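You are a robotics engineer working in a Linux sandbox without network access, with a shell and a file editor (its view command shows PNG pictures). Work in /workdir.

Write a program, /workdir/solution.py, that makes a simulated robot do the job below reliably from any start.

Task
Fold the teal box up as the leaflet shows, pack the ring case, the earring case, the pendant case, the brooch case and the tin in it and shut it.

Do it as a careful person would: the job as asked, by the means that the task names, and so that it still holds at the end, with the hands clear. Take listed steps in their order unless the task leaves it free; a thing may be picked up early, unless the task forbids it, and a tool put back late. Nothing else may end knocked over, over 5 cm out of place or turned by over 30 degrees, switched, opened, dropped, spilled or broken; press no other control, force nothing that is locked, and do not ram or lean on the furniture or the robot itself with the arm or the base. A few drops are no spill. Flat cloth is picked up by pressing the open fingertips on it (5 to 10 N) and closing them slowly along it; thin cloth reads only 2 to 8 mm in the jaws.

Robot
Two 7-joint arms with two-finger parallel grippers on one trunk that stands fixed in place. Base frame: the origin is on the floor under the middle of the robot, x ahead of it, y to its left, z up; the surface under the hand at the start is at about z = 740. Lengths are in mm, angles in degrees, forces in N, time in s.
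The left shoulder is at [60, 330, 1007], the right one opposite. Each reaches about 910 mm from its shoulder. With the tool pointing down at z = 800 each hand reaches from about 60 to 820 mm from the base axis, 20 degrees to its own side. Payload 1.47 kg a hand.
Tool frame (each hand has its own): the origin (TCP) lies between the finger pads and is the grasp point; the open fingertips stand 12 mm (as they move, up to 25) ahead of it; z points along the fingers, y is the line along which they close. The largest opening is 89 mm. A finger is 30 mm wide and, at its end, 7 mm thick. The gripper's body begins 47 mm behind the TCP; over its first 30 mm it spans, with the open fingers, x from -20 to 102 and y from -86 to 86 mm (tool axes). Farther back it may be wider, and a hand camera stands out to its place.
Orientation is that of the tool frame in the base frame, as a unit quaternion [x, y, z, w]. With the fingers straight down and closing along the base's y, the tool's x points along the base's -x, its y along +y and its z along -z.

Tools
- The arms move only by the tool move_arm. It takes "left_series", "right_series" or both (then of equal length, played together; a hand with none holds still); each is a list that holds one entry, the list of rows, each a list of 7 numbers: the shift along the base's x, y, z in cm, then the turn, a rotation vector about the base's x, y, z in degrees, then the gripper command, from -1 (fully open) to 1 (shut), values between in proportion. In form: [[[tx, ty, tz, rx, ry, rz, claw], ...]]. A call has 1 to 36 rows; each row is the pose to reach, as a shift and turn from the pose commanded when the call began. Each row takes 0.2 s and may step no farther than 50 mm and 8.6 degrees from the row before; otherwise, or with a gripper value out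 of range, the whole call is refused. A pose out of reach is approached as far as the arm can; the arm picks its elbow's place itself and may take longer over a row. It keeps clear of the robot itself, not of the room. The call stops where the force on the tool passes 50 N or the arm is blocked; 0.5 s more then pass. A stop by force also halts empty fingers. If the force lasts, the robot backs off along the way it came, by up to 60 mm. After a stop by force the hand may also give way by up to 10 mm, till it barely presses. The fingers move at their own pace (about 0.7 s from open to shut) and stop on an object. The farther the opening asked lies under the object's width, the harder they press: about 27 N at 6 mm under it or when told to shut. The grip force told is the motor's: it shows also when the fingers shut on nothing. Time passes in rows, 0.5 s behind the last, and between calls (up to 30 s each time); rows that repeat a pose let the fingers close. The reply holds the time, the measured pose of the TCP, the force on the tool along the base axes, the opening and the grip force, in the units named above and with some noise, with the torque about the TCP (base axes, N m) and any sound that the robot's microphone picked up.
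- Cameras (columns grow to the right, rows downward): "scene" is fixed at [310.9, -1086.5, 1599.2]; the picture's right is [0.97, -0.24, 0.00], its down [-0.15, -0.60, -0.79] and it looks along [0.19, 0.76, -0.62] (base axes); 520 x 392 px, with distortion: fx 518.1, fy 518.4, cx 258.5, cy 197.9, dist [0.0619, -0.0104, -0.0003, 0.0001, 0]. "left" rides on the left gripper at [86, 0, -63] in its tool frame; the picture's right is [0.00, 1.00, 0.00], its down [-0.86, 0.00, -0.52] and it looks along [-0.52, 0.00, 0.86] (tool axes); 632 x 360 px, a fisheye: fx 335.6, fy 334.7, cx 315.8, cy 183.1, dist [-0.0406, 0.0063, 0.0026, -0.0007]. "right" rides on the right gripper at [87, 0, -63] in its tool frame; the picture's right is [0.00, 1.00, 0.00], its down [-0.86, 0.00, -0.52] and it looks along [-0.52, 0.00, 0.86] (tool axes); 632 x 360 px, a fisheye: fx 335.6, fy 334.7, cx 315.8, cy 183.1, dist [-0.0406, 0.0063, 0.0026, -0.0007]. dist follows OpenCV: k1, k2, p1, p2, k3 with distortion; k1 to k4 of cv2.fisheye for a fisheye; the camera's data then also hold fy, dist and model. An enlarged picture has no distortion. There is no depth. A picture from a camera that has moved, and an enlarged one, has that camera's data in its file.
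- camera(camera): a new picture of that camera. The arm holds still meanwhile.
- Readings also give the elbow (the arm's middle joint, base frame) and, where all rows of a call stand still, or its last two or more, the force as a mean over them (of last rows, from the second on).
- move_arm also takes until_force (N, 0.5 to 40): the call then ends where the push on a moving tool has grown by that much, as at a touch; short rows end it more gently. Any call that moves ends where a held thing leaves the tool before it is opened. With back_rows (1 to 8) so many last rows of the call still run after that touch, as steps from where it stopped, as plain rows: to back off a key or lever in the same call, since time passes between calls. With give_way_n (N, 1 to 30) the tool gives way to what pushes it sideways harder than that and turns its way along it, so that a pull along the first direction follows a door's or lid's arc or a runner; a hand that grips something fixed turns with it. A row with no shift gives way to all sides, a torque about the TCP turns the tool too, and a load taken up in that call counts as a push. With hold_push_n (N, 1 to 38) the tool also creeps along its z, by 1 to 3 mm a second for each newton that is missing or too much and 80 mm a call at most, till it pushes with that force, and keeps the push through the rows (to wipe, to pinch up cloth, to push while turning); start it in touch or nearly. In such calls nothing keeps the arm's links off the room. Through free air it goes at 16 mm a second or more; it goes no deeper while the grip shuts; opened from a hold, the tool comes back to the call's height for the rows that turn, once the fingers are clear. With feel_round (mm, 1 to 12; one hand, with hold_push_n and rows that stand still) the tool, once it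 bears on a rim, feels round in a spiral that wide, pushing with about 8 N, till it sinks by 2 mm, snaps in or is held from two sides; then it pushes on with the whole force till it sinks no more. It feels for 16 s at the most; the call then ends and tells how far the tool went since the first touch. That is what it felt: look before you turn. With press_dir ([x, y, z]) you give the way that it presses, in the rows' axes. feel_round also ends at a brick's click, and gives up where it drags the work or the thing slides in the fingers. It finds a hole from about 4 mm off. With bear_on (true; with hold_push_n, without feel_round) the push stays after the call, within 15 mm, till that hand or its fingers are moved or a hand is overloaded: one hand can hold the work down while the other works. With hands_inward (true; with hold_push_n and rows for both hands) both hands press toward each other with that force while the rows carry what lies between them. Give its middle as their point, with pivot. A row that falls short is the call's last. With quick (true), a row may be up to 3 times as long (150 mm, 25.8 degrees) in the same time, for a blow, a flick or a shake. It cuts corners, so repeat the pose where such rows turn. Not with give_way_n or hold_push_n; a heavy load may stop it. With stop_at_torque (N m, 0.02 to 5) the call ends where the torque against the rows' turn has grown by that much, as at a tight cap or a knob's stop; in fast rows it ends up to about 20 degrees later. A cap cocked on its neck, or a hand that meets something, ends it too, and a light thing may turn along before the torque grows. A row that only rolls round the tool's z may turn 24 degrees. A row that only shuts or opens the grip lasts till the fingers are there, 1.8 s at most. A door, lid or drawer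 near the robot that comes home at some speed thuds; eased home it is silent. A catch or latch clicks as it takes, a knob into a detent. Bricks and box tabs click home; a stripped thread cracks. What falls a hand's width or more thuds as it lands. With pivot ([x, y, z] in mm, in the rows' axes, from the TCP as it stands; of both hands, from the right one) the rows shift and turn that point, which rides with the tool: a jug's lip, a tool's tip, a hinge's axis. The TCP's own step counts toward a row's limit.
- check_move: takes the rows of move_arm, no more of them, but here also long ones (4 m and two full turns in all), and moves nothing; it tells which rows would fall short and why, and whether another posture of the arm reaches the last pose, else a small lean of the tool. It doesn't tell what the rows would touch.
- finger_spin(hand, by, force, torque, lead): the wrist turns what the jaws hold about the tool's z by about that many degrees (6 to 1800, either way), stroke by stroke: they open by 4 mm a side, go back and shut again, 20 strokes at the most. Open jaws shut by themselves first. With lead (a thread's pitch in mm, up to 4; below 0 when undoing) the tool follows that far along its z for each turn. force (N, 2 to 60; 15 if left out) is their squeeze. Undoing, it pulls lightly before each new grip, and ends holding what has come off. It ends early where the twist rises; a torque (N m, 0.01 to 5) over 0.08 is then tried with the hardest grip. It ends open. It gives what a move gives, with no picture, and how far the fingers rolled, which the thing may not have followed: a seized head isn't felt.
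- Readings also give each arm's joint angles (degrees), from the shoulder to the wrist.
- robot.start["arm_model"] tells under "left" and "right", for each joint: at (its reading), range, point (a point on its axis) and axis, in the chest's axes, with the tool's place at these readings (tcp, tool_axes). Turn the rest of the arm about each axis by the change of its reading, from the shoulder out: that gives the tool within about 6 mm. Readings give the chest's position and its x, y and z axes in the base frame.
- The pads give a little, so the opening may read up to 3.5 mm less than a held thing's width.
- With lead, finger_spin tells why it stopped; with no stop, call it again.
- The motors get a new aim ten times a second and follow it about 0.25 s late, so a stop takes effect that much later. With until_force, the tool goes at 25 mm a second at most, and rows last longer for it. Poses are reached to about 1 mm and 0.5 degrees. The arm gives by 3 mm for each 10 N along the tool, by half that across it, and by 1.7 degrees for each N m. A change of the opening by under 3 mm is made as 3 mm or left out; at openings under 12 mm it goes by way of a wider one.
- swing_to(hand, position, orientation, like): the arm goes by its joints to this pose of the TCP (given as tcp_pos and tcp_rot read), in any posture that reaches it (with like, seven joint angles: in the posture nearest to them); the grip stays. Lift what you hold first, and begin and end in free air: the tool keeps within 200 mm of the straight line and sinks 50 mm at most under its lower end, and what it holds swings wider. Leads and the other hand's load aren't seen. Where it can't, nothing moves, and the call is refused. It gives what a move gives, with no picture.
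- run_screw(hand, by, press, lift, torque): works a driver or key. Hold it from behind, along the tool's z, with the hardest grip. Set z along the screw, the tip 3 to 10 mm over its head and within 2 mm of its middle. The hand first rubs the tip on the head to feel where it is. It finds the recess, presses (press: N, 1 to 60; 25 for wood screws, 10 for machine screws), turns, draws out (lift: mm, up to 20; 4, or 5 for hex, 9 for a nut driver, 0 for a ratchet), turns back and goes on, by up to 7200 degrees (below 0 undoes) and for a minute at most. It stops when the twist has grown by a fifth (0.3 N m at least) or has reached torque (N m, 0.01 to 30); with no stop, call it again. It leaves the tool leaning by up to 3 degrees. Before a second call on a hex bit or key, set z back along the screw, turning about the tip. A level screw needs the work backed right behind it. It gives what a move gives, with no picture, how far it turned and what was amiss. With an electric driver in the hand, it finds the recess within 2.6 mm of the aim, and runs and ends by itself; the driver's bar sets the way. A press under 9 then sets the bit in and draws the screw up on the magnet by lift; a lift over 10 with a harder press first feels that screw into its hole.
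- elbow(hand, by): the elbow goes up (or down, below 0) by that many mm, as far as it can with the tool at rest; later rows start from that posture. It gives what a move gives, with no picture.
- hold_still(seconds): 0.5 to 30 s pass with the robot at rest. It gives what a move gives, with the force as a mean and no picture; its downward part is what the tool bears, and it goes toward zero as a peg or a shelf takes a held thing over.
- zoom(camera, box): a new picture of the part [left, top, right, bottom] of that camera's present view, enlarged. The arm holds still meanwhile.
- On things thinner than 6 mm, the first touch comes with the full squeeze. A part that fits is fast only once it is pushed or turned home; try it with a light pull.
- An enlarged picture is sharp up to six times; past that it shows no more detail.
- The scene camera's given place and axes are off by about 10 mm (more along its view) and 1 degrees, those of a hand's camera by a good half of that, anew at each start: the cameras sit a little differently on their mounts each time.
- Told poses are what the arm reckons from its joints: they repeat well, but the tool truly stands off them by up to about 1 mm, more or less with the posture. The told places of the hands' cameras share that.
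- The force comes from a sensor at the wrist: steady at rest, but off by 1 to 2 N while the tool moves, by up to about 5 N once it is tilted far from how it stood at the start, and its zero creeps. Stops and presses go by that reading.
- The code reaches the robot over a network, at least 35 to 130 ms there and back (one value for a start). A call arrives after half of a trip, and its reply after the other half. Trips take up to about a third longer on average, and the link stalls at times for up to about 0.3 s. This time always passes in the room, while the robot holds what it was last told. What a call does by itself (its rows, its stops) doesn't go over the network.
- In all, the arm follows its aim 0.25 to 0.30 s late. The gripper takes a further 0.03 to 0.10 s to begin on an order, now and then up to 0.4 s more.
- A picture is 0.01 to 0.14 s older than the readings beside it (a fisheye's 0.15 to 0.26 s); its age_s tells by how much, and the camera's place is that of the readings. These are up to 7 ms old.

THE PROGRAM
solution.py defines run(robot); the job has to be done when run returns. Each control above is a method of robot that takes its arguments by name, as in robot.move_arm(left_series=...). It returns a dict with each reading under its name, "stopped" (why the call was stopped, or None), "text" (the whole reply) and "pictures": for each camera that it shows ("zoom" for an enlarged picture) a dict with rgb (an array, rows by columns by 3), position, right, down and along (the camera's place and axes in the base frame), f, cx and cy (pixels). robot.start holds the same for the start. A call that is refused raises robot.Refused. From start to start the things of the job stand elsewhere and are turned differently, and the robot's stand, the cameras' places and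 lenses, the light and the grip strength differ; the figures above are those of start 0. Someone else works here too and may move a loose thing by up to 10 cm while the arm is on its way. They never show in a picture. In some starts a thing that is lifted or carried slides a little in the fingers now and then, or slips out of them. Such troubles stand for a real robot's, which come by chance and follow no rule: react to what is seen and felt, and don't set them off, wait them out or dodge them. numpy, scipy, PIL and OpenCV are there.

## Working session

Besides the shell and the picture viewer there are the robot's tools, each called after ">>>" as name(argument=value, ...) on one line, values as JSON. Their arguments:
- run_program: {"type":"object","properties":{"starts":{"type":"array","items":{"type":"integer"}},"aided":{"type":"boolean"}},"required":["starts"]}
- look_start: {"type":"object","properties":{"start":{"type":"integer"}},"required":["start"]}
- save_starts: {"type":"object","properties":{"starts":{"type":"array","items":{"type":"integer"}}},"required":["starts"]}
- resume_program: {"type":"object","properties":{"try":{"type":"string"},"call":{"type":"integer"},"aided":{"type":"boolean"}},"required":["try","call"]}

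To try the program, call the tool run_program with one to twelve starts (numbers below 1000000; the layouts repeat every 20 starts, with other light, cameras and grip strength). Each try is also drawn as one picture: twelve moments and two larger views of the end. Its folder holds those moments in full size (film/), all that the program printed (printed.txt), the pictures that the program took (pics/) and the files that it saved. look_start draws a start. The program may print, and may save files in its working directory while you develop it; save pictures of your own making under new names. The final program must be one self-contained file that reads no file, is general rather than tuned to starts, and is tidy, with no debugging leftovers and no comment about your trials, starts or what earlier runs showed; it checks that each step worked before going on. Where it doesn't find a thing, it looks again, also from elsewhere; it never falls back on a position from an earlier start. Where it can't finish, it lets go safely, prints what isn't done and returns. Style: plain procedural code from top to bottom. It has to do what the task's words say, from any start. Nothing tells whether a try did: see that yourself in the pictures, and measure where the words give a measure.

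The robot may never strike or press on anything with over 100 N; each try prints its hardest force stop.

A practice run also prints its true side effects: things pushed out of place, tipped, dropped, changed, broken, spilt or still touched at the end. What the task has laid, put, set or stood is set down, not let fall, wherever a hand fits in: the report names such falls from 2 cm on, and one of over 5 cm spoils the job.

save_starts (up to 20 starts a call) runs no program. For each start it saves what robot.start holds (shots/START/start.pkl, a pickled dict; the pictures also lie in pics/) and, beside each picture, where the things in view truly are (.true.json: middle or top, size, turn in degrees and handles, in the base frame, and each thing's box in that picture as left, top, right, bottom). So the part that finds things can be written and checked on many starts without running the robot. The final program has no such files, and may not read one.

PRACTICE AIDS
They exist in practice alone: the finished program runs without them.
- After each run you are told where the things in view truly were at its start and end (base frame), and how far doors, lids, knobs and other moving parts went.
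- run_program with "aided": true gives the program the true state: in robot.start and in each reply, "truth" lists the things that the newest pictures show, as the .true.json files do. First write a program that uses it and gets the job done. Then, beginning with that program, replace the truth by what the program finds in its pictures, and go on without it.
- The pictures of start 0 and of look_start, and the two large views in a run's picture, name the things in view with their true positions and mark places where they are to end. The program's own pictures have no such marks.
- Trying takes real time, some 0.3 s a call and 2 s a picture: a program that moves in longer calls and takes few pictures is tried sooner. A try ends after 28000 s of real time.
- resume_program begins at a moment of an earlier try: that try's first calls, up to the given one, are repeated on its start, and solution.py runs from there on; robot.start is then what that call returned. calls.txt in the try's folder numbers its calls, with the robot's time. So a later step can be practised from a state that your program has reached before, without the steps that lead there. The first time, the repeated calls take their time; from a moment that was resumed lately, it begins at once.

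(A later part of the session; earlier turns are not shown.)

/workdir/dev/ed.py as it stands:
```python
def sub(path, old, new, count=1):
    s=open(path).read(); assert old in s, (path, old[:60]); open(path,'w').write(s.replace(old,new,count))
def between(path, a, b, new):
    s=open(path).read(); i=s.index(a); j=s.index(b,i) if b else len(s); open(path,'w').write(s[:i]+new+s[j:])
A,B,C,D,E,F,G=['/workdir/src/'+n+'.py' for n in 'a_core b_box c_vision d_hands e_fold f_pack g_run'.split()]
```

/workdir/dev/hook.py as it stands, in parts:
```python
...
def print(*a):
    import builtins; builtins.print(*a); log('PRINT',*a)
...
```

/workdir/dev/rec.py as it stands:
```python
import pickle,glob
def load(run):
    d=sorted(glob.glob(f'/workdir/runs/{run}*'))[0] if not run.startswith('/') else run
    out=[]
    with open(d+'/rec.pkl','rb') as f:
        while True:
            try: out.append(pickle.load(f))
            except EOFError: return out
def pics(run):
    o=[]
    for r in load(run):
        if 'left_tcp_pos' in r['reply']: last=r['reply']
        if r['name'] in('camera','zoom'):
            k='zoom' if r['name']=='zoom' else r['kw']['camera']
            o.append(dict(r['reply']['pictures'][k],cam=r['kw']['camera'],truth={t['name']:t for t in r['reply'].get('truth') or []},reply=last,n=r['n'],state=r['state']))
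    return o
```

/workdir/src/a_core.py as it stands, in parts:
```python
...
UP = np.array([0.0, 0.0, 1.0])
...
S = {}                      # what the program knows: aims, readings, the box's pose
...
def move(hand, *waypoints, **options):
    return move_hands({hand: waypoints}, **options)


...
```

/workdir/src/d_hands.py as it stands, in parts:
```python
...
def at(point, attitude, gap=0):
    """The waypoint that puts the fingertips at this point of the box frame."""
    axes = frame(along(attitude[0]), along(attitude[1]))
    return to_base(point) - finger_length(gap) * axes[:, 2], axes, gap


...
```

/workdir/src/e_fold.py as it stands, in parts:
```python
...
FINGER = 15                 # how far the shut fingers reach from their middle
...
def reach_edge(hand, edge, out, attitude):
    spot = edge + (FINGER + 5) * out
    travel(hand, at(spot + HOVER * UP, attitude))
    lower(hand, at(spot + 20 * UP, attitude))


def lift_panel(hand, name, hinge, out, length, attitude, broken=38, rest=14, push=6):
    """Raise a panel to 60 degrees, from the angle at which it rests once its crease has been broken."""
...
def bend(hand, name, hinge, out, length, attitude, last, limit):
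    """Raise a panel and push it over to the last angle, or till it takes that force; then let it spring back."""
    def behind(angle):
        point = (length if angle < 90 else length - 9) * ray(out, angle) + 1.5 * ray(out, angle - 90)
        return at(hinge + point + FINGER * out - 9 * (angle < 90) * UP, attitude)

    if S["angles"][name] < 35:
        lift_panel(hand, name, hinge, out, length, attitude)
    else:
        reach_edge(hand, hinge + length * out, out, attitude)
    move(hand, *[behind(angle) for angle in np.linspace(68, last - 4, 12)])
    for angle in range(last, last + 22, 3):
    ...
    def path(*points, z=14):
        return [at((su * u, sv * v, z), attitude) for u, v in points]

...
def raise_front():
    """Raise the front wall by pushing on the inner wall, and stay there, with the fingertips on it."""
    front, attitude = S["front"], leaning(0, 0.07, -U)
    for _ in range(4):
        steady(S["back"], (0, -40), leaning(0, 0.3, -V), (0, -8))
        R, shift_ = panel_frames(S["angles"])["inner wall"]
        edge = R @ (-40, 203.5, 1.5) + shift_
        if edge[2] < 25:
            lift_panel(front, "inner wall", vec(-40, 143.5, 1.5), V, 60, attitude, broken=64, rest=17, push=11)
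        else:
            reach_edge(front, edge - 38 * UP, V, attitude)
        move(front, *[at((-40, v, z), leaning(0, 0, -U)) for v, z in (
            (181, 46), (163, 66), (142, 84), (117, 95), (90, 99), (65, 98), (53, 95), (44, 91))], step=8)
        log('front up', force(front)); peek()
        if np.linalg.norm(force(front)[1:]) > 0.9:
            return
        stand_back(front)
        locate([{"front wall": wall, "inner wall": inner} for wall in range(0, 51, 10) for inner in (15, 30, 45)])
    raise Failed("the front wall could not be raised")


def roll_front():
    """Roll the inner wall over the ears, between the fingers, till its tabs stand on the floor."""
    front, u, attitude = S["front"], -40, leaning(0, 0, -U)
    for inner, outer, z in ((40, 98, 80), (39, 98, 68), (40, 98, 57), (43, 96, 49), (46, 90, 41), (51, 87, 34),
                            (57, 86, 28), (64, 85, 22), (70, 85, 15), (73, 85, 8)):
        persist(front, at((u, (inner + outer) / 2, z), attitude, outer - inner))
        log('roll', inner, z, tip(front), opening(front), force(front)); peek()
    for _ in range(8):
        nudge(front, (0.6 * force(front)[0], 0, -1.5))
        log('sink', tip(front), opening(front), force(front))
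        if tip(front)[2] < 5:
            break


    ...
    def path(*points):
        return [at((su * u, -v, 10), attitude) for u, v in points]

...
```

```bash
cd /workdir; python3 dev/calls.py 066_start43 83 150 right | cut -c1-150; cat dev/calls.py | head -30
```

```text
84 move_ 121.9 r r [-18.7 -55.5 115.1] F[ 0.1 -0.2 -0.2] g0.0 18.8 q[ 27  -8  15 147  24  29 128] 
85 move_ 123.1 r r [-18.5 -55.7 146.8] F[-0.1 -0.2  0.3] g0.0 18.7 q[ 26 -13  15 145  22  35 130] 
86 swing 124.3 r r [   0.3 -149.8  150.2] F[ 0.2  0.3 -0.1] g0.0 18.9 q[ 22 -16  12 142   4  53 113] 
87 move_ 125.5 r r [   0.2 -150.   149.7] F[0.3 0.2 0.1] g0.0 18.4 q[ 22 -16  12 142   4  54 113] 
88 swing 126.8 l r [   0.3 -150.1  149.7] F[-0.  -0.1 -0. ] g0.0 18.7 q[ 22 -16  12 142   4  54 113] 
89 move_ 128.0 l r [   0.2 -149.9  149.8] F[-0.1 -0.  -0.1] g0.0 18.4 q[ 22 -16  12 142   4  54 113] 
92 move_ 130.1 l r [  -0.5 -151.2  149.8] F[-0.1  0.  -0. ] g0.0 18.2 q[ 22 -16  12 142   4  54 113] 
93 move_ 134.1 l r [  -0.5 -151.2  149.8] F[-0.1  0.  -0.1] g0.0 19.3 q[ 22 -16  12 142   4  54 113] 
94 move_ 135.3 l r [  -0.5 -151.2  149.8] F[-0.1  0.  -0.1] g0.0 18.2 q[ 22 -16  12 142   4  54 113] 
95 move_ 136.4 l r [  -0.6 -151.2  149.8] F[-0.1 -0.  -0.1] g0.0 19.6 q[ 22 -16  12 142   4  54 113] 
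96 move_ 137.7 l r [  -0.7 -151.3  149.8] F[-0.1 -0.  -0.1] g0.0 18.2 q[ 22 -16  12 142   4  54 113] 
97 move_ 138.9 l r [  -0.8 -151.4  149.9] F[-0.1 -0.  -0.1] g0.0 18.0 q[ 22 -16  12 142   4  54 113] 
98 move_ 140.1 l r [  -0.7 -151.3  149.8] F[-0.1 -0.  -0.1] g0.0 18.7 q[ 22 -16  12 142   4  54 113] 
99 move_ 141.3 l r [  -0.7 -151.3  149.9] F[-0.1 -0.1 -0.1] g0.0 18.2 q[ 22 -16  12 142   4  54 113] 
102 swing 143.6 r r [-179.8  -34.4  145.2] F[ 0.  -0.2  0.2] g0.0 18.7 q[ 63  -9   2 136   5  54 165] 
103 move_ 144.8 r r [-179.9  -34.9  116.7] F[-0.1  0.  -0.2] g0.0 18.3 q[ 62  -6   2 139   6  48 164] 
104 move_ 149.6 r r [-179.7  -35.1   21.6] F[ 0.1 -0.4  0.3] g0.0 19.2 q[ 62   7   3 143   7  31 163] 
105 move_ 150.8 r r [-180.1  -35.7   12.4] F[-0.   0.2 -0.1] g0.0 18.7 q[ 62   8   3 143   7  29 162] 
106 move_ 152.2 r r [-179.8  -35.5    3. ] F[-0.   0.1  0. ] g0.0 18.4 q[ 62  10   3 143   7  28 162] 
107 move_ 153.4 r r [-180.   -35.3    2.1] F[-0.   0.1 -0.1] g0.0 18.7 q[ 62  10   3 143   7  28 162] 
108 move_ 154.6 r r [-180.2  -35.6    1.1] F[ 0.1  0.3 -0.1] g0.0 18.3 q[ 62  10   3 143   7  27 162] 
109 move_ 155.8 r r [-179.3  -34.6    0.2] F[ 0.7 -0.1  1.6] g0.0 18.9 q[ 62  11   3 143   7  27 162] 
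110 move_ 156.9 r r [-176.8  -35.     0.3] F[-1.8  0.3  2.8] g0.0 18.9 q[ 62  11   3 143   8  27 161] 
111 move_ 158.1 r r [-172.8  -35.2    0.2] F[-1.9 -0.2  3.1] g0.0 18.4 q[ 61  11   3 143   8  28 161] 
112 move_ 159.3 r r [-168.2  -34.8    0.3] F[-0.2  0.   0.1] g0.0 18.4 q[ 61  11   3 143   7  28 161] 
113 move_ 160.5 r r [-164.5  -35.1    0.5] F[-1.8 -0.4  0.2] g0.0 18.5 q[ 60  11   3 142   8  28 160] 
114 move_ 161.7 r r [-163.8  -35.     0.4] F[-7.9 -0.6  0.8] g0.0 18.8 q[ 60  11   3 142   8  28 159] 
115 move_ 162.9 r r [-162.7  -35.5    0.5] F[-12.4  -0.9   1.7] g0.0 18.9 q[ 60  11   3 142   8  28 158] 
116 move_ 164.1 r r [-162.4  -35.6    0.5] F[-13.8  -2.    2.5] g0.0 18.5 q[ 60  11   3 142   8  28 158] 
117 move_ 166.3 r r [-147.8  -38.6   34.8] F[-12.   -5.1   4.3] g0.0 18.6 q[ 58   6   2 141   7  35 157] 
118 move_ 168.3 r r [-171.2  -38.5   35. ] F[-0.1 -0.1 -0.2] g0.0 18.2 q[ 60   5   3 143   7  34 162] 
119 move_ 169.7 r r [-180.   -35.1   12. ] F[ 0.   0.1 -0.2] g0.0 18.9 q[ 61   9   4 143   7  29 163] 
120 move_ 171.1 r r [-179.2  -35.6    3.1] F[ 0.1  0.1 -0.2] g0.0 18.5 q[ 61  10   4 143   7  28 162] 
121 move_ 172.2 r r [-179.6  -34.9    2.4] F[-0.1  0.1 -0. ] g0.0 18.5 q[ 61  10   4 143   7  28 162] 
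122 move_ 173.4 r r [-179.6  -34.9    1.3] F[-0.1 -0.   0.1] g0.0 18.2 q[ 61  10   4 143   7  28 162] 
123 move_ 174.6 r r [-179.6  -35.     0.2] F[ 0.1 -0.4  2.1] g0.0 18.6 q[ 61  11   4 143   7  27 162] 
124 move_ 175.8 r r [-176.5  -34.9    0.2] F[-1.7 -0.5  3.3] g0.0 18.2 q[ 61  11   4 143   7  27 162] 
125 move_ 177.1 r r [-173.7  -35.7    0.3] F[-0.2 -0.2  0.7] g0.0 18.6 q[ 60  11   4 143   7  27 162] 
126 move_ 178.3 r r [-169.6  -34.8    0.3] F[-0.1 -0.1  0. ] g0.0 18.5 q[ 60  11   4 143   7  28 161] 
127 move_ 179.5 r r [-167.8  -34.6    0.2] F[-2.4 -0.8  0.4] g0.0 19.0 q[ 60  11   4 142   7  28 161] 
128 move_ 180.7 r r [-167.8  -34.6    0.1] F[-6.1 -2.2  3.2] g0.0 19.2 q[ 60  11   4 142   7  28 160] 
129 move_ 182.9 r r [-139.1  -34.8   38.5] F[-6.2  0.1  3.8] g0.0 18.2 q[ 57   6   2 140   7  35 157] 
130 move_ 186.3 r r [-78.2 -34.4  32.9] F[-0.2  0.   0.1] g0.0 19.0 q[ 53  10  -1 136   6  36 150] 
131 move_ 187.5 r r [-76.4 -34.8  29.8] F[-0. -0. -0.] g0.0 18.7 q[ 52  11  -1 136   7  36 150] 
132 move_ 188.7 r r [-75.3 -34.6  27.6] F[-0.1  0.  -0.1] g0.0 18.3 q[ 52  11  -1 136   7  35 149] 
133 move_ 193.7 r r [-133.2  -35.2  118.6] F[-0.2  0.1 -0.1] g0.0 19.0 q[ 56  -4   2 136   5  49 158] 
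134 move_ 194.9 r r [-133.6  -34.7  146.1] F[-0.1 -0.2  0.3] g0.0 18.3 q[ 55  -6   3 134   5  54 159] 
135 swing 196.7 r r [  -0.2 -150.2  150.4] F[ 0.1  0.2 -0.1] g0.0 18.8 q[ 23 -15  11 142   4  54 114] 
136 move_ 197.9 r r [  -0.4 -149.7  150.4] F[ 0.1  0.1 -0.1] g0.0 18.0 q[ 23 -15  11 142   4  54 114] 
139 swing 200.2 r r [-180.2  -35.4  146.4] F[-0.  -0.1 -0.2] g0.0 18.7 q[ 62 -10   2 137   5  54 162] 
140 move_ 201.4 r r [-179.7  -34.9  116.3] F[-0.3  0.2 -0.4] g0.0 18.6 q[ 62  -7   2 140   6  48 162] 
141 move_ 206.2 r r [-179.9  -34.8   21.7] F[ 0.1 -0.2  0.4] g0.0 18.9 q[ 61   6   4 144   7  31 160] 
142 move_ 210.2 r r [-78.6 -34.8  32.3] F[-0.   0.1 -0.1] g0.0 18.8 q[ 53  10  -2 136   7  36 147] 
143 move_ 211.4 r r [-76.8 -35.6  29.5] F[-0.1  0.  -0. ] g0.0 17.9 q[ 53  10  -2 136   7  35 147] 
144 move_ 212.6 r r [-74.9 -34.9  27.6] F[-0.   0.  -0.2] g0.0 18.3 q[ 52  11  -2 136   7  35 147] 
145 move_ 217.6 r r [-133.9  -34.7  118.3] F[-0.1 -0.2 -0. ] g0.0 18.3 q[ 56  -5   2 137   5  49 156] 
146 move_ 218.9 r r [-133.7  -35.   146.1] F[-0.2 -0.2  0.3] g0.0 18.6 q[ 55  -7   2 134   5  54 156] 
147 swing 220.6 r r [  -0.6 -150.2  149.9] F[-0.2  0.3 -0. ] g0.0 18.8 q[ 22 -15  11 141   3  53 111] 
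148 move_ 221.9 r r [  -0.7 -150.   150.1] F[-0.3  0.2  0. ] g0.0 19.1 q[ 23 -15  11 141   3  53 111] 
import sys; sys.path.insert(0,'/workdir/dev')
exec(open('/workdir/dev/tv.py').read())
np.set_printoptions(precision=1)
R=load(sys.argv[1]); a,b=int(sys.argv[2]),int(sys.argv[3]); hands=sys.argv[4:] or ['left','right']
for r in R:
    y=r['reply']
    if a<=r['n']<=b and 'left_tcp_pos' in y:
        S.update(r['state'],reply=y)
        print(r['n'],r['name'][:5],y['time'],''.join(k[0] for k in r['kw'] if 'series' in k) or r['kw'].get('hand','')[:1],*[f"{h[0]} {tip(h)} F{force(h) if h in S['zero'] else ''} g{y[h+'_finger_gap']} {y[h+'_grasp_force']}"+(f" q{np.round(y[h+'_joint angles']).astype(int)}" if len(hands)==1 else '') for h in hands],(y['stopped'] or '')[:70])
```

```bash
cd /workdir; python3 - <<'P'
exec(open('dev/ed.py').read())
sub(E,'''        return at(hinge + point + FINGER * out - 9 * (angle < 90) * UP, attitude)

    if S["angles"][name] < 35:
        lift_panel(hand, name, hinge, out, length, attitude)
    else:
        reach_edge(hand, hinge + length * out, out, attitude)
''','''        return at(hinge + point + FINGER * out - (36 - 0.3 * angle) * (angle < 90) * UP, attitude)

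    if S["angles"][name] < 35:
        lift_panel(hand, name, hinge, out, length, attitude)
    else:
        reach_edge(hand, hinge + length * out, out, attitude)
        move(hand, behind(42), behind(55))
''')
P
python3 dev/calls.py 066_start40 229 270 | cut -c1-170; dev/B 066_start40 229 'raise_front()
roll_front()'
```

```text
230 swing 392.7 l l [-39.8 223.6 145.4] F[ 0.  -0.3  0.1] g0.0 23.1 r [  0.7 -38.4   7. ] F[ 0.3 -4.  28.1] g0.0 22.0 
231 move_ 394.0 l l [-40.3 223.  116.3] F[ 0.5 -0.2 -0.3] g0.0 22.6 r [  0.7 -38.4   7. ] F[ 0.4 -3.9 28.4] g0.0 21.9 
232 move_ 398.8 l l [-40.2 223.5  21.6] F[-0.4  0.1  0.6] g0.0 23.4 r [  0.7 -38.3   7. ] F[ 0.4 -3.8 28.3] g0.0 21.9 
233 move_ 400.1 l l [-40.1 223.2  11.9] F[ 0.2 -0.1 -0.4] g0.0 23.0 r [  0.7 -38.3   7. ] F[ 0.5 -3.8 28.2] g0.0 22.2 
234 move_ 401.5 l l [-39.9 223.1   2.8] F[ 0.  -0.1 -0.1] g0.0 23.2 r [  0.7 -38.2   7. ] F[ 0.5 -3.7 28.2] g0.0 22.0 
235 move_ 402.8 l l [-40.1 223.2   2.1] F[ 0.  0. -0.] g0.0 22.3 r [  0.7 -38.2   7. ] F[ 0.5 -3.7 28.3] g0.0 21.9 
236 move_ 404.0 l l [-40.4 223.4   0.7] F[-0.1 -0.1 -0.1] g0.0 23.0 r [  0.6 -38.2   7. ] F[ 0.5 -3.6 28.3] g0.0 21.6 
237 move_ 405.3 l l [-40.5 223.4   0.4] F[ 0.3 -0.2  0.7] g0.0 22.9 r [  0.6 -38.2   7. ] F[ 0.5 -3.7 28.2] g0.0 22.0 
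238 move_ 406.5 l l [-40.6 223.3   0.3] F[-2.5 -0.7  4.8] g0.0 22.6 r [  0.6 -38.2   7. ] F[ 0.7 -3.5 28. ] g0.0 22.1 
239 move_ 407.8 l l [-39.8 220.4   0. ] F[-0.2  1.5  2.9] g0.0 23.1 r [  0.6 -38.2   7. ] F[ 0.5 -3.6 28.2] g0.0 21.8 
240 move_ 409.0 l l [-39.9 216.1  -0.1] F[-0.5  1.6  2.8] g0.0 22.6 r [  0.6 -38.1   7. ] F[ 0.5 -3.6 28.2] g0.0 22.1 
241 move_ 410.3 l l [-40.  213.1  -0.1] F[-0.   3.4  2.9] g0.0 22.8 r [  0.6 -38.1   7. ] F[ 0.5 -3.6 28.1] g0.0 21.7 
242 move_ 411.5 l l [-40.2 212.7   0.1] F[-0.6  8.5  3.9] g0.0 22.3 r [  0.6 -38.1   7. ] F[ 0.5 -3.7 28.2] g0.0 21.9 
243 move_ 412.8 l l [-40.3 212.1  -0. ] F[-0.2 12.7  2.9] g0.0 22.6 r [  0.6 -38.2   7. ] F[ 0.5 -3.8 28.2] g0.0 21.8 
244 move_ 414.1 l l [-40.4 211.7  -0. ] F[ 0.  14.4  2.9] g0.0 22.4 r [  0.7 -38.4   7. ] F[ 0.5 -4.  28.3] g0.0 21.8 
245 move_ 416.4 l l [-41.2 174.1  55.3] F[-5.8  8.4 11.8] g0.0 22.5 r [  0.7 -38.8   7. ] F[ 0.7 -4.3 28.1] g0.0 22.0 
246 move_ 418.4 l l [-41.3 198.3  55.3] F[ 0.1  0.1 -0. ] g0.0 22.1 r [  0.7 -38.7   7. ] F[ 0.1 -4.4 28.6] g0.0 22.5 
247 move_ 420.3 l l [-40.4 223.3  12.1] F[ 0.  -0.  -0.1] g0.0 22.3 r [  0.7 -38.7   7. ] F[ 0.2 -4.3 28.6] g0.0 21.6 
248 move_ 421.8 l l [-40.6 223.5   2.7] F[-0.1  0.1  0. ] g0.0 22.4 r [  0.7 -38.7   7. ] F[ 0.3 -4.2 28.6] g0.0 22.1 
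249 move_ 423.2 l l [-39.9 223.2   2. ] F[ 0.2 -0.1  0. ] g0.0 23.0 r [  0.7 -38.6   7. ] F[ 0.2 -4.2 28.6] g0.0 22.4 
250 move_ 424.5 l l [-39.8 224.    0.3] F[ 0.2 -0.  -0.1] g0.0 22.4 r [  0.7 -38.6   7. ] F[ 0.2 -4.1 28.6] g0.0 22.0 
251 move_ 425.7 l l [-39.9 223.9   0. ] F[ 0.4 -0.1  0.8] g0.0 22.6 r [  0.7 -38.6   7. ] F[ 0.3 -4.1 28.5] g0.0 22.2 
252 move_ 427.0 l l [-39.9 223.9  -0.1] F[-0.1  0.4  3.8] g0.0 22.4 r [  0.6 -38.5   7. ] F[ 0.4 -4.  28.4] g0.0 21.6 
253 move_ 428.2 l l [-39.7 220.8   0.1] F[-0.7  2.6  4.6] g0.0 23.1 r [  0.6 -38.5   7. ] F[ 0.4 -4.  28.3] g0.0 21.5 
254 move_ 429.5 l l [-40.2 215.7   0. ] F[-0.6  1.2  2.7] g0.0 22.6 r [  0.6 -38.5   7. ] F[ 0.4 -4.  28.4] g0.0 22.2 
255 move_ 430.7 l l [-40.2 215.6   0. ] F[-1.1  7.2  4. ] g0.0 22.8 r [  0.6 -38.5   7. ] F[ 0.4 -4.1 28.4] g0.0 22.1 
256 move_ 431.9 l l [-40.4 215.1   1.1] F[0.  9.5 4.1] g0.0 22.5 r [  0.6 -38.5   7. ] F[ 0.4 -4.1 28.4] g0.0 22.0 
257 move_ 434.2 l l [-40.2 184.   33.5] F[-0.   3.5  2. ] g0.0 22.9 r [  0.7 -38.5   7. ] F[ 0.3 -4.  28.4] g0.0 22.1 
258 move_ 440.5 l l [-40.2  44.2  91.8] F[0.5 1.9 1.2] g0.0 22.2 r [  0.7 -38.5   7. ] F[ 0.3 -4.  28.4] g0.0 21.8 
259 move_ 442.5 l l [-39.6  67.   82.3] F[-0.2 -1.   3.5] g57.9 1.1 r [  0.6 -38.4   7. ] F[ 0.4 -4.  28.3] g0.0 22.0 
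260 move_ 444.2 l l [-39.6  64.6  74.6] F[-2.4 -2.6 10.5] g58.9 3.0 r [  0.6 -38.4   7. ] F[ 0.7 -3.7 28.1] g0.0 22.0 
261 move_ 446.1 l l [-39.1  66.9  60.4] F[-1.  -4.4 10.1] g60.0 2.0 r [  0.6 -38.4   7. ] F[ 0.7 -3.7 28.2] g0.0 21.8 
262 move_ 447.6 l l [-38.5  67.6  53.7] F[ 0.5 -2.   6.5] g54.7 2.5 r [  0.6 -38.4   7. ] F[ 0.5 -3.7 28.3] g0.0 22.4 
263 move_ 449.4 l l [-37.8  68.3  47.6] F[0.5 1.1 8.6] g42.9 1.3 r [  0.4 -38.3   7.7] F[ 0.6 -3.8 28.2] g0.0 22.6 stopped in row 4 (left hand): the held thing left the t
264 move_ 450.9 r l [-37.7  68.2  48.1] F[-0.4  0.9  3.7] g42.4 0.1 r [  0.9 -38.3   6.9] F[-2.2 -4.3 31.4] g0.0 22.0 
265 move_ 452.4 l l [-38.2  68.1  43.1] F[0.8 1.2 7.6] g44.5 4.4 r [  0.9 -38.3   6.9] F[-1.7 -4.  31.4] g0.0 21.8 
266 move_ 454.4 l l [-38.2  70.7  36.7] F[-0.2  3.8  8.3] g39.2 4.0 r [  0.9 -38.3   6.9] F[-1.6 -3.9 31.2] g0.0 22.4 
267 move_ 456.4 l l [-37.9  73.7  34.2] F[-2.1  4.9 14.4] g34.7 11.1 r [  0.9 -38.3   6.9] F[-1.3 -3.8 31. ] g0.0 21.8 
268 move_ 457.8 l l [-36.9  74.8  31.8] F[-4.6  5.4 20. ] g33.6 13.2 r [  0.9 -38.3   6.9] F[-1.  -3.8 30.8] g0.0 21.7 
269 move_ 459.3 l l [-36.6  74.7  26.6] F[-5.6  3.2 23.7] g34.7 14.7 r [  0.9 -38.3   6.9] F[-0.8 -3.7 30.7] g0.0 22.2 
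270 move_ 460.8 l l [-36.2  74.9  23.4] F[-7.1  1.9 29.1] g35.2 14.2 r [  1.  -38.3   6.9] F[-0.5 -3.5 30.3] g0.0 22.0 
```

>>> resume_program(try="066_start40", call=229, aided=true)

```text
start 40: the program ran to its end; ended at 475 s after 62 calls; force stops 0; side effects: order box is still touched; order box front is still touched; order box inner is still touched; picture: runs/067_start40/film.png
truly, at the start (base frame, mm): teal box middle [536.0, 15.0, 741.0], turned 177.0 degrees; ring case middle [496.0, 320.0, 756.0], turned 15.0 degrees; teal box inside top [536.0, 14.0, 743.0], turned 177.0 degrees; earring case middle [749.0, 296.0, 753.0], turned 25.0 degrees; pendant case middle [498.0, 411.0, 753.0], turned 91.0 degrees; brooch case middle [573.0, -449.0, 754.0], turned -118.0 degrees; tin middle [664.0, -342.0, 752.0], turned 113.0 degrees; teal box inner wall middle [544.0, 190.0, 741.0], turned to -0.0 degrees (shut 90.0, open 0.0); teal box wall top middle [542.0, 158.0, 741.0], turned to -0.0 degrees (shut 90.0, open 0.0); teal box right front ear middle [410.0, 129.0, 741.0], turned to -0.0 degrees (shut 90.0, open 0.0); teal box front wall middle [541.0, 126.0, 741.0], turned to -0.0 degrees (shut 90.0, open 0.0); teal box right lid wing middle [407.0, -199.0, 741.0], turned to 0.0 degrees (shut 90.0, open 0.0); teal box right back ear middle [401.0, -86.0, 741.0], turned to 0.0 degrees (shut 90.0, open 0.0); teal box lid middle [526.0, -201.0, 741.0], turned to 0.0 degrees (shut 90.0, open 0.0); teal box back wall middle [531.0, -95.0, 741.0], turned to -0.0 degrees (shut 90.0, open 0.0); teal box right side middle [405.0, 21.0, 741.0], turned to 0.0 degrees (shut 90.0, open 0.0)
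truly, at the end (base frame, mm): teal box middle [540.0, 21.0, 741.0], turned -178.0 degrees; ring case middle [496.0, 320.0, 756.0], turned 15.0 degrees; teal box inside top [540.0, 20.0, 743.0], turned -178.0 degrees; earring case middle [749.0, 296.0, 753.0], turned 25.0 degrees; pendant case middle [498.0, 411.0, 753.0], turned 91.0 degrees; brooch case middle [573.0, -449.0, 754.0], turned -118.0 degrees; tin middle [664.0, -342.0, 752.0], turned 113.0 degrees; teal box front wall middle [538.0, 103.0, 771.0], turned to 89.6 degrees (shut 90.0, open 0.0); teal box wall top middle [538.0, 103.0, 803.0], turned to 12.1 degrees (shut 90.0, open 0.0); teal box inner wall middle [539.0, 77.0, 792.0], turned to 107.7 degrees (shut 90.0, open 0.0); teal box right front ear middle [462.0, 98.0, 774.0], turned to 89.5 degrees (shut 90.0, open 0.0); teal box back wall middle [543.0, -89.0, 741.0], turned to 0.0 degrees (shut 90.0, open 0.0); teal box left back ear middle [620.0, -62.0, 774.0], turned to 76.5 degrees (shut 90.0, open 0.0); teal box right back ear middle [466.0, -66.0, 774.0], turned to 76.9 degrees (shut 90.0, open 0.0); teal box right side middle [435.0, 18.0, 770.0], turned to 82.0 degrees (shut 90.0, open 0.0); teal box left front ear middle [615.0, 102.0, 774.0], turned to 89.5 degrees (shut 90.0, open 0.0)
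truly, parts that move: teal box inner wall turns from 90 (shut) to 0 (open) degrees: -0 at the start, -0 to 107.7 on the way, 107.7 at the end; teal box wall top turns from 90 (shut) to 0 (open) degrees: -0 at the start, -0 to 13.3 on the way, 12.1 at the end; teal box right front ear turns from 90 (shut) to 0 (open) degrees: -0 at the start, -17 to 147.9 on the way, 89.5 at the end; teal box front wall turns from 90 (shut) to 0 (open) degrees: -0 at the start, -0 to 93 on the way, 89.6 at the end; teal box right lid wing turns from 90 (shut) to 0 (open) degrees: 0 at the start, 0 to 0 on the way, 0 at the end; teal box right back ear turns from 90 (shut) to 0 (open) degrees: 0 at the start, -16.9 to 147.8 on the way, 76.9 at the end; teal box lid turns from 90 (shut) to 0 (open) degrees: 0 at the start, -0.1 to 0 on the way, -0 at the end; teal box back wall turns from 90 (shut) to 0 (open) degrees: -0 at the start, -0 to 0.1 on the way, 0 at the end
```

```bash
cd /workdir; dev/L 067 170 | grep -v '^    share' | cut -c1-170 | tail -60
```

```text
=== 067_start40
  carry 64 13.8 2.9 [-41.4 174.7  55.2]
  carry 60 3.1 2.4 [-40.1 184.8  33.3]
front up [0.2 2.  0.9]
      T  fw=92 wt=11 iw=46 fs=74 fbe=76 ns=77 nfe=100 nbe=77 (array([-0.3,  0.7]), np.float64(-0.2), 0)
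roll 40 80 [-40.1  67.1  82.5] 58.9 [-0.9 -0.6  3.8]
      T  fw=93 wt=13 iw=55 fs=74 fbe=76 ns=77 nfe=103 nbe=77 (array([-0.3,  0.7]), np.float64(-0.2), 0)
roll 39 68 [-40.   63.6  74.7] 59.5 [-2.3 -2.7 10.5]
      T  fw=93 wt=11 iw=66 fs=75 fbe=76 ns=77 nfe=101 nbe=77 (array([-0.3,  0.7]), np.float64(-0.2), 0)
roll 40 57 [-39.5  67.4  60.5] 60.0 [-1.  -3.7  9.5]
      T  fw=82 wt=11 iw=77 fs=76 fbe=76 ns=77 nfe=88 nbe=77 (array([-0.3,  0.7]), np.float64(-0.2), 0)
   call 266 t 448.5 stopped in row 4 (left hand): the held thing left the tool;  []
roll 43 49 [-38.4  67.1  52.8] 55.2 [ 1.  -2.3  6.1]
      T  fw=85 wt=10 iw=80 fs=77 fbe=76 ns=77 nfe=88 nbe=77 (array([-0.3,  0.7]), np.float64(-0.2), 0)
   call 270 t 453.2 stopped in row 4 (left hand): the held thing left the tool;  []
roll 46 41 [-38.4  67.9  42.9] 44.0 [0.2 1.8 6.9]
      T  fw=90 wt=8 iw=76 fs=77 fbe=76 ns=77 nfe=91 nbe=77 (array([-0.4,  0.5]), np.float64(-0.0), 0)
roll 51 34 [-38.   69.9  37.3] 39.7 [-0.8  3.8  9. ]
      T  fw=91 wt=8 iw=75 fs=77 fbe=76 ns=77 nfe=95 nbe=77 (array([-0.4,  0.5]), np.float64(-0.0), 0)
roll 57 28 [-37.7  73.5  34.8] 33.9 [-2.9  5.7 15.5]
      T  fw=90 wt=6 iw=83 fs=78 fbe=76 ns=78 nfe=93 nbe=77 (array([-0.4,  0.5]), np.float64(-0.0), 0)
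roll 64 22 [-37.1  73.9  32.5] 34.4 [-5.6  5.3 21.4]
      T  fw=90 wt=6 iw=87 fs=78 fbe=76 ns=78 nfe=92 nbe=77 (array([-0.4,  0.5]), np.float64(-0.0), 0)
roll 70 15 [-36.8  75.   27.8] 35.2 [-6.8  3.5 25.6]
      T  fw=89 wt=5 iw=95 fs=79 fbe=76 ns=79 nfe=90 nbe=77 (array([-0.2,  0.5]), np.float64(0.1), 0)
roll 73 8 [-36.6  74.7  23.1] 36.0 [-6.6  1.6 28.1]
      T  fw=89 wt=6 iw=100 ffe=90 fbe=76 ns=80 nfe=90 nbe=77 (array([-0.2,  0.6]), np.float64(0.2), 0)
sink [-36.5  74.7  23. ] 36.0 [ 0.5 -0.2 27. ]
sink [-36.5  74.8  22.9] 36.0 [-0.6  0.5 29. ]
sink [-36.4  74.7  22.6] 36.0 [-2.6  1.6 32.7]
sink [-36.3  74.6  22.2] 36.0 [-1.4  1.1 33.6]
sink [-36.3  74.5  21.8] 36.0 [-0.4  0.8 34.6]
sink [-36.3  74.5  22. ] 36.5 [ 0.9  1.9 36. ]
sink [-36.3  74.3  21.6] 36.5 [-3.4  2.7 40.7]
sink [-35.9  74.5  21. ] 36.8 [-0.5  3.1 41.2]
MARK end call 291 t 475.1 [18, 22, 10, 123, -8, 35, -144] [20, 31, 10, 113, 20, 28, 100]
```

```bash
cd /workdir
for r in runs/05[5-8]*; do b=$(basename $r); echo $b $(grep -A1 '^front up' $r/log.txt | tail -1 | cut -c1-70); done; python3 - <<'P'
import sys; sys.path.insert(0,'/workdir/dev')
exec(open('/workdir/dev/tv.py').read())
for run in ('066_start40','066_start55'):
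    last=None
    for r in load(run):
        a=r['state'].get('angles')
        if a and r['n']<330:
            t=' '.join(f"{''.join(w[0] for w in k.split())}={v:.0f}" for k,v in a.items() if v)
            if t!=last: print(run,r['n'],t); last=t
P
dev/S 066_start40 'MARK fold_sides' 'MARK fold_front_wall' 120
```

```text
055_start4
056_start21 T fw=85 wt=16 iw=51 fs=79 fbe=78 ns=78 nfe=88 nbe=77 (array([-1
056_start32
057_start32 T fw=87 wt=14 iw=50 fs=82 fbe=76 ns=78 nfe=89 nbe=77 (array([-2
057_start33 T fw=86 wt=14 iw=50 fs=78 ffe=89 fbe=75 ns=78 nfe=89 nbe=79 (ar
057_start34 T fw=87 wt=14 iw=50 fs=80 fbe=77 ns=79 nfe=89 nbe=77 (array([-1
057_start37 T fw=85 wt=16 iw=50 fs=80 fbe=79 ns=78 nfe=88 nbe=76 (array([-1
058_start22 T fw=88 wt=14 iw=49 fs=80 fbe=78 ns=79 nfe=89 nbe=80 (array([-1
058_start25 T fw=85 wt=14 iw=52 fs=79 fbe=78 ns=76 nfe=88 nbe=76 (array([-2
058_start31 T fw=88 wt=14 iw=49 fs=79 fbe=76 ns=80 nfe=89 nbe=76 (array([-0
058_start34 T fw=88 wt=14 iw=50 fs=80 fbe=79 ns=79 nfe=89 nbe=77 (array([-1
058_start36 T fw=88 wt=15 iw=47 fs=79 fbe=80 ns=78 nfe=89 nbe=78 (array([-0
058_start38 T fs=85 ffe=78 fbe=78 ns=86 nfe=79 nbe=77 (array([-1.7, 0.6]),
066_start40 1 
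066_start40 80 fs=84
066_start40 85 fs=33
066_start40 105 fs=84
066_start40 110 fs=74
066_start40 118 fs=75
066_start40 128 fs=76
066_start40 161 fs=76 ns=84
066_start40 166 fs=76 ns=80
066_start40 172 fs=76 fbe=78 ns=80
066_start40 177 fs=74 fbe=78 ns=79
066_start40 183 fs=74 fbe=78 ns=79 nbe=78
066_start40 188 fs=74 fbe=78 ns=76 nbe=78
066_start40 196 fs=74 fbe=78 ns=75 nbe=78
066_start40 206 fs=73 fbe=83 ns=75 nbe=82
066_start40 213 fs=73 ffe=78 fbe=83 ns=75 nbe=82
066_start40 218 fs=77 ffe=78 fbe=84 ns=74 nbe=83
066_start40 225 fs=77 ffe=78 fbe=84 ns=74 nfe=78 nbe=83
066_start40 230 fs=77 ffe=78 fbe=84 ns=80 nfe=78 nbe=83
066_start55 1 
066_start55 155 fs=84
066_start55 160 fs=81
066_start55 168 fs=79
066_start55 178 fs=80
066_start55 210 fs=80 ns=84
066_start55 215 fs=80 ns=78
066_start55 221 fs=80 fbe=78 ns=78
066_start55 226 fs=76 fbe=78 ns=78
066_start55 232 fs=76 fbe=78 ns=78 nbe=78
066_start55 237 fs=76 fbe=79 ns=78 nbe=78
066_start55 245 fs=76 fbe=79 ns=76 nbe=78
066_start55 255 fs=76 fbe=82 ns=76 nbe=78
066_start55 262 fs=76 ffe=78 fbe=82 ns=76 nbe=78
066_start55 267 fs=81 ffe=78 fbe=82 ns=76 nbe=78
066_start55 274 fs=81 ffe=78 fbe=82 ns=76 nfe=78 nbe=78
066_start55 279 fs=81 ffe=78 fbe=82 ns=80 nfe=78 nbe=78
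MARK fold_sides call 29 t 43.7 [22, 10, -3, 113, 1, 57, 84] [24, 10, -1, 113, 0, 57, 93]
MARK slide_box call 29 t 43.7 [22, 10, -3, 113, 1, 57, 84] [24, 10, -1, 113, 0, 57, 93]
MARK fold_side far call 29 t 43.7 [22, 10, -3, 113, 1, 57, 84] [24, 10, -1, 113, 0, 57, 93]
 carry 38 9.3 3.6 [146.5 41.1 36.7]
 carry 60 4.2 3.0 [140.4 34.6 36.7]
 over 147 142.6 [ 0. -0.1 0.1]
 over 150 146.4 [ 0.2 -0.1 0.1]
MARK fold_side far call 84 t 128.1 [21, 11, -3, 112, 0, 56, 84] [22, 27, 8, 120, 25, 26, 98]
 carry 60 0.2 2.4 [137.9 35.7 34.3]
 over 147 138.5 [-5.5 2.3 10.4]
 over 150 139.2 [-6.4 3.2 12.4]
 over 153 141.0 [-7.4 3.9 14. ]
MARK fold_side near call 109 t 170.5 [21, 10, -2, 114, 0, 56, 87] [22, 27, 8, 120, 25, 26, 98]
 carry 38 11.5 3.8 [-150.4 -37.2 34.9]
 carry 60 7.2 3.1 [-142.2 -34.3 37.3]
 over 147 141.0 [-2.1 -0. 4.7]
 over 150 143.7 [-2.7 -0.2 6.3]
 over 153 145.3 [-2.7 -0.9 7.4]
 over 156 148.0 [-3.5 -1.4 9.4]
MARK fold_ears call 165 t 255.1 [10, 30, 14, 117, 17, 27, 97] [21, 12, 2, 111, -1, 57, 91]
MARK fold_ear far back call 165 t 255.1 [10, 30, 14, 117, 17, 27, 97] [21, 12, 2, 111, -1, 57, 91]
 ear [-0.5 0.2 0.4]
MARK fold_ear near back call 176 t 278.7 [10, 30, 14, 117, 17, 27, 97] [31, 13, -10, 110, 2, 57, 88]
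 ear [0.4 0. 0.1]
MARK fold_ear far front call 187 t 302.9 [10, 30, 14, 117, 17, 27, 97] [32, 13, -11, 110, 3, 57, 87]
 ear [-0.3 0.3 0.4]
MARK fold_ear near front call 217 t 356.9 [20, 10, -1, 114, 0, 56, 88] [20, 31, 10, 113, 20, 28, 100]
 ear [ 0.7 0.4 -0. ]
MARK fold_front_wall call 229 t 386.4 [21, 10, -2, 114, 0, 56, 88] [20, 31, 10, 113, 20, 28, 100]
```

```bash
cd /workdir; grep -h '^front up' runs/05[5-8]*/log.txt | tr '\n' ' '; python3 - <<'P'
exec(open('dev/ed.py').read())
sub(E,"(65, 98), (53, 95), (44, 91))","(67, 98), (56, 94), (48, 90))")
sub(E,"((40, 98, 80), (39, 98, 68), (40, 98, 57), (43, 96, 49), (46, 90, 41), (51, 87, 34),","((45, 98, 80), (44, 98, 68), (45, 98, 57), (47, 95, 49), (49, 90, 41), (52, 87, 34),")
P
dev/B 066_start40 229 'raise_front()
roll_front()'
```

```text
front up [-0.1  0.7  2.3] front up [0.2 0.1 2.8] front up [0.2 0.4 2.6] front up [0.6 0.7 2.4] front up [0.4 0.2 3. ] front up [0.8 0.2 2.6] front up [-1.  -0.4  2.2] front up [-0.1  0.6  2.5] front up [0.  0.3 2.4] front up [0.5 0.3 2.8] front up [0.5 0.1 0.2] 
```

>>> resume_program(try="066_start40", call=229, aided=true)

```text
start 40: the program ran to its end; ended at 471 s after 60 calls; force stops 0; side effects: order box is still touched; order box front is still touched; order box inner is still touched; picture: runs/068_start40/film.png
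truly, at the start (base frame, mm): teal box middle [536.0, 15.0, 741.0], turned 177.0 degrees; ring case middle [496.0, 320.0, 756.0], turned 15.0 degrees; teal box inside top [536.0, 14.0, 743.0], turned 177.0 degrees; earring case middle [749.0, 296.0, 753.0], turned 25.0 degrees; pendant case middle [498.0, 411.0, 753.0], turned 91.0 degrees; brooch case middle [573.0, -449.0, 754.0], turned -118.0 degrees; tin middle [664.0, -342.0, 752.0], turned 113.0 degrees; teal box inner wall middle [544.0, 190.0, 741.0], turned to -0.0 degrees (shut 90.0, open 0.0); teal box wall top middle [542.0, 158.0, 741.0], turned to -0.0 degrees (shut 90.0, open 0.0); teal box right front ear middle [410.0, 129.0, 741.0], turned to -0.0 degrees (shut 90.0, open 0.0); teal box front wall middle [541.0, 126.0, 741.0], turned to -0.0 degrees (shut 90.0, open 0.0); teal box right lid wing middle [407.0, -199.0, 741.0], turned to 0.0 degrees (shut 90.0, open 0.0); teal box right back ear middle [401.0, -86.0, 741.0], turned to 0.0 degrees (shut 90.0, open 0.0); teal box lid middle [526.0, -201.0, 741.0], turned to 0.0 degrees (shut 90.0, open 0.0); teal box back wall middle [531.0, -95.0, 741.0], turned to -0.0 degrees (shut 90.0, open 0.0); teal box right side middle [405.0, 21.0, 741.0], turned to 0.0 degrees (shut 90.0, open 0.0)
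truly, at the end (base frame, mm): teal box middle [540.0, 22.0, 741.0], turned -178.0 degrees; ring case middle [496.0, 320.0, 756.0], turned 15.0 degrees; teal box inside top [540.0, 20.0, 743.0], turned -178.0 degrees; earring case middle [749.0, 296.0, 753.0], turned 25.0 degrees; pendant case middle [498.0, 411.0, 753.0], turned 91.0 degrees; brooch case middle [573.0, -449.0, 754.0], turned -118.0 degrees; tin middle [664.0, -342.0, 752.0], turned 113.0 degrees; teal box front wall middle [538.0, 103.0, 771.0], turned to 89.5 degrees (shut 90.0, open 0.0); teal box wall top middle [538.0, 103.0, 803.0], turned to 11.4 degrees (shut 90.0, open 0.0); teal box inner wall middle [539.0, 77.0, 793.0], turned to 106.2 degrees (shut 90.0, open 0.0); teal box right front ear middle [462.0, 98.0, 774.0], turned to 89.5 degrees (shut 90.0, open 0.0); teal box back wall middle [543.0, -89.0, 741.0], turned to 0.0 degrees (shut 90.0, open 0.0); teal box left back ear middle [620.0, -61.0, 774.0], turned to 76.5 degrees (shut 90.0, open 0.0); teal box right back ear middle [465.0, -65.0, 774.0], turned to 76.9 degrees (shut 90.0, open 0.0); teal box right side middle [435.0, 19.0, 770.0], turned to 81.7 degrees (shut 90.0, open 0.0); teal box left front ear middle [615.0, 102.0, 774.0], turned to 89.5 degrees (shut 90.0, open 0.0)
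truly, parts that move: teal box inner wall turns from 90 (shut) to 0 (open) degrees: -0 at the start, -0 to 106.2 on the way, 106.2 at the end; teal box wall top turns from 90 (shut) to 0 (open) degrees: -0 at the start, -0 to 12.8 on the way, 11.4 at the end; teal box right front ear turns from 90 (shut) to 0 (open) degrees: -0 at the start, -0 to 98.7 on the way, 89.5 at the end; teal box front wall turns from 90 (shut) to 0 (open) degrees: -0 at the start, -0 to 92.2 on the way, 89.5 at the end; teal box right lid wing turns from 90 (shut) to 0 (open) degrees: 0 at the start, 0 to 0 on the way, 0 at the end; teal box right back ear turns from 90 (shut) to 0 (open) degrees: 0 at the start, 0 to 77 on the way, 76.9 at the end; teal box lid turns from 90 (shut) to 0 (open) degrees: 0 at the start, 0 to 0 on the way, -0 at the end; teal box back wall turns from 90 (shut) to 0 (open) degrees: -0 at the start, -0 to -0 on the way, 0 at the end
```

```bash
cd /workdir; dev/L 068 170 | grep -v '^    share' | cut -c1-110 | tail -60
```

```text
=== 068_start40
  carry 64 13.8 2.9 [-41.6 174.7  55.1]
  carry 60 3.2 2.4 [-40.2 184.7  32.5]
front up [0.3 1.5 1.5]
      T  fw=91 wt=10 iw=47 fs=74 fbe=76 ns=77 nfe=92 nbe=77 (array([-0.3,  0.7]), np.float64(-0.2), 0)
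roll 45 80 [-39.9  69.7  82.2] 53.6 [-0.9 -0.3  3.8]
      T  fw=92 wt=13 iw=54 fs=74 fbe=76 ns=77 nfe=99 nbe=77 (array([-0.3,  0.7]), np.float64(-0.2), 0)
roll 44 68 [-39.7  66.6  74.4] 54.7 [-2.6 -2.8 11.1]
      T  fw=90 wt=10 iw=68 fs=75 fbe=76 ns=77 nfe=91 nbe=77 (array([-0.3,  0.7]), np.float64(-0.2), 0)
roll 45 57 [-39.5  69.1  61. ] 55.2 [-0.  -2.3  6.6]
      T  fw=83 wt=11 iw=76 fs=76 fbe=76 ns=77 nfe=88 nbe=77 (array([-0.3,  0.7]), np.float64(-0.2), 0)
   call 266 t 448.0 stopped in row 4 (left hand): the held thing left the tool;  []
roll 47 49 [-38.4  69.7  51.5] 50.9 [ 1.3 -1.   5.2]
      T  fw=84 wt=10 iw=79 fs=77 fbe=76 ns=77 nfe=88 nbe=77 (array([-0.3,  0.7]), np.float64(-0.2), 0)
roll 49 41 [-38.   69.8  43.4] 43.2 [0.8 0.9 6.5]
      T  fw=88 wt=8 iw=78 fs=77 fbe=76 ns=77 nfe=91 nbe=77 (array([-0.3,  0.7]), np.float64(-0.2), 0)
roll 52 34 [-37.8  70.9  39. ] 38.4 [-1.5  4.7 11.4]
      T  fw=91 wt=7 iw=74 fs=77 fbe=76 ns=77 nfe=93 nbe=77 (array([-0.3,  0.7]), np.float64(-0.2), 0)
roll 57 28 [-37.3  73.9  35.3] 33.9 [-1.9  5.9 14.9]
      T  fw=90 wt=6 iw=83 fs=78 fbe=76 ns=78 nfe=92 nbe=77 (array([-0.3,  0.7]), np.float64(-0.2), 0)
roll 64 22 [-36.8  74.4  32.5] 34.4 [-3.1  4.5 18.7]
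      T  fw=90 wt=6 iw=88 fs=78 fbe=76 ns=78 nfe=90 nbe=77 (array([-0.3,  0.7]), np.float64(-0.2), 0)
roll 70 15 [-36.5  74.7  27.4] 35.5 [-3.9  1.4 22. ]
      T  fw=89 wt=6 iw=95 ffe=89 fbe=76 ns=79 nfe=89 nbe=77 (array([-0.4,  0.7]), np.float64(-0.2), 0)
roll 73 8 [-36.4  74.5  23. ] 36.5 [-5.2  0.9 25.6]
      T  fw=90 wt=6 iw=98 ffe=90 fbe=76 ns=80 nfe=90 nbe=77 (array([-0.4,  0.7]), np.float64(-0.2), 0)
sink [-36.3  74.7  23. ] 36.5 [-0.6 -1.  25.8]
sink [-36.2  74.6  22.9] 36.5 [-0.5  0.6 28.9]
sink [-36.1  74.6  22.7] 36.5 [-1.4  1.1 30.9]
sink [-36.   74.6  22.5] 36.5 [-0.3  0.7 31.6]
sink [-36.1  74.6  22.2] 36.5 [-2.4  1.9 35.5]
sink [-36.   74.6  21.9] 36.5 [ 0.4  0.9 35.7]
sink [-36.   74.4  21.4] 36.8 [-0.6  1.5 37.8]
sink [-35.9  74.4  21.1] 36.8 [-1.8  2.2 39.8]
MARK end call 289 t 471.4 [18, 22, 10, 123, -8, 35, -144] [20, 31, 10, 113, 20, 28, 100]
```

```bash
cd /workdir; dev/B 066_start40 229 'raise_front()
for inner, outer, z in ((45, 98, 80), (44, 98, 68), (45, 98, 57), (47, 95, 49), (49, 90, 41), (52, 87, 34)):
    persist(front, at((-40, (inner + outer) / 2, z), leaning(0, 0, -U), outer - inner))
    log("roll", inner, z, tip(front), opening(front), force(front)); peek("", ("scene",front,back))'; ls runs/068_start40/film | head -20
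```

```text
00_387s.png
01_408s.png
02_440s.png
03_442s.png
04_444s.png
05_446s.png
06_453s.png
07_455s.png
08_457s.png
09_458s.png
10_461s.png
11_471s.png
```

>>> resume_program(try="066_start40", call=229, aided=true)

```text
start 40: the program ran to its end; ended at 457 s after 56 calls; force stops 0; side effects: order box is still touched; order box front is still touched; order box inner is still touched; picture: runs/069_start40/film.png
truly, at the start (base frame, mm): teal box middle [536.0, 15.0, 741.0], turned 177.0 degrees; ring case middle [496.0, 320.0, 756.0], turned 15.0 degrees; teal box inside top [536.0, 14.0, 743.0], turned 177.0 degrees; earring case middle [749.0, 296.0, 753.0], turned 25.0 degrees; pendant case middle [498.0, 411.0, 753.0], turned 91.0 degrees; brooch case middle [573.0, -449.0, 754.0], turned -118.0 degrees; tin middle [664.0, -342.0, 752.0], turned 113.0 degrees; teal box inner wall middle [544.0, 190.0, 741.0], turned to -0.0 degrees (shut 90.0, open 0.0); teal box wall top middle [542.0, 158.0, 741.0], turned to -0.0 degrees (shut 90.0, open 0.0); teal box right front ear middle [410.0, 129.0, 741.0], turned to -0.0 degrees (shut 90.0, open 0.0); teal box front wall middle [541.0, 126.0, 741.0], turned to -0.0 degrees (shut 90.0, open 0.0); teal box right lid wing middle [407.0, -199.0, 741.0], turned to 0.0 degrees (shut 90.0, open 0.0); teal box right back ear middle [401.0, -86.0, 741.0], turned to 0.0 degrees (shut 90.0, open 0.0); teal box lid middle [526.0, -201.0, 741.0], turned to 0.0 degrees (shut 90.0, open 0.0); teal box back wall middle [531.0, -95.0, 741.0], turned to -0.0 degrees (shut 90.0, open 0.0); teal box right side middle [405.0, 21.0, 741.0], turned to 0.0 degrees (shut 90.0, open 0.0)
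truly, at the end (base frame, mm): teal box middle [540.0, 21.0, 741.0], turned -179.0 degrees; ring case middle [496.0, 320.0, 756.0], turned 15.0 degrees; earring case middle [749.0, 296.0, 753.0], turned 25.0 degrees; pendant case middle [498.0, 411.0, 753.0], turned 91.0 degrees; brooch case middle [573.0, -449.0, 754.0], turned -118.0 degrees; tin middle [664.0, -342.0, 752.0], turned 113.0 degrees; teal box wall top middle [538.0, 102.0, 803.0], turned to 7.6 degrees (shut 90.0, open 0.0); teal box inner wall middle [539.0, 73.0, 810.0], turned to 75.0 degrees (shut 90.0, open 0.0); teal box right front ear middle [459.0, 97.0, 776.0], turned to 91.6 degrees (shut 90.0, open 0.0); teal box front wall middle [538.0, 103.0, 771.0], turned to 90.7 degrees (shut 90.0, open 0.0); teal box back wall middle [543.0, -89.0, 741.0], turned to 0.0 degrees (shut 90.0, open 0.0); teal box left back ear middle [622.0, -62.0, 776.0], turned to 76.5 degrees (shut 90.0, open 0.0); teal box right back ear middle [462.0, -66.0, 776.0], turned to 76.9 degrees (shut 90.0, open 0.0); teal box right side middle [432.0, 19.0, 770.0], turned to 77.2 degrees (shut 90.0, open 0.0); teal box left side middle [648.0, 24.0, 770.0], turned to 77.0 degrees (shut 90.0, open 0.0); teal box left front ear middle [617.0, 100.0, 776.0], turned to 93.1 degrees (shut 90.0, open 0.0)
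truly, parts that move: teal box inner wall turns from 90 (shut) to 0 (open) degrees: -0 at the start, -0 to 79.2 on the way, 75 at the end; teal box wall top turns from 90 (shut) to 0 (open) degrees: -0 at the start, -0 to 12.8 on the way, 7.6 at the end; teal box right front ear turns from 90 (shut) to 0 (open) degrees: -0 at the start, -0 to 98.7 on the way, 91.6 at the end; teal box front wall turns from 90 (shut) to 0 (open) degrees: -0 at the start, -0 to 92.2 on the way, 90.7 at the end; teal box right lid wing turns from 90 (shut) to 0 (open) degrees: 0 at the start, 0 to 0 on the way, 0 at the end; teal box right back ear turns from 90 (shut) to 0 (open) degrees: 0 at the start, 0 to 77 on the way, 76.9 at the end; teal box lid turns from 90 (shut) to 0 (open) degrees: 0 at the start, 0 to 0 on the way, -0 at the end; teal box back wall turns from 90 (shut) to 0 (open) degrees: -0 at the start, -0 to -0 on the way, 0 at the end
```

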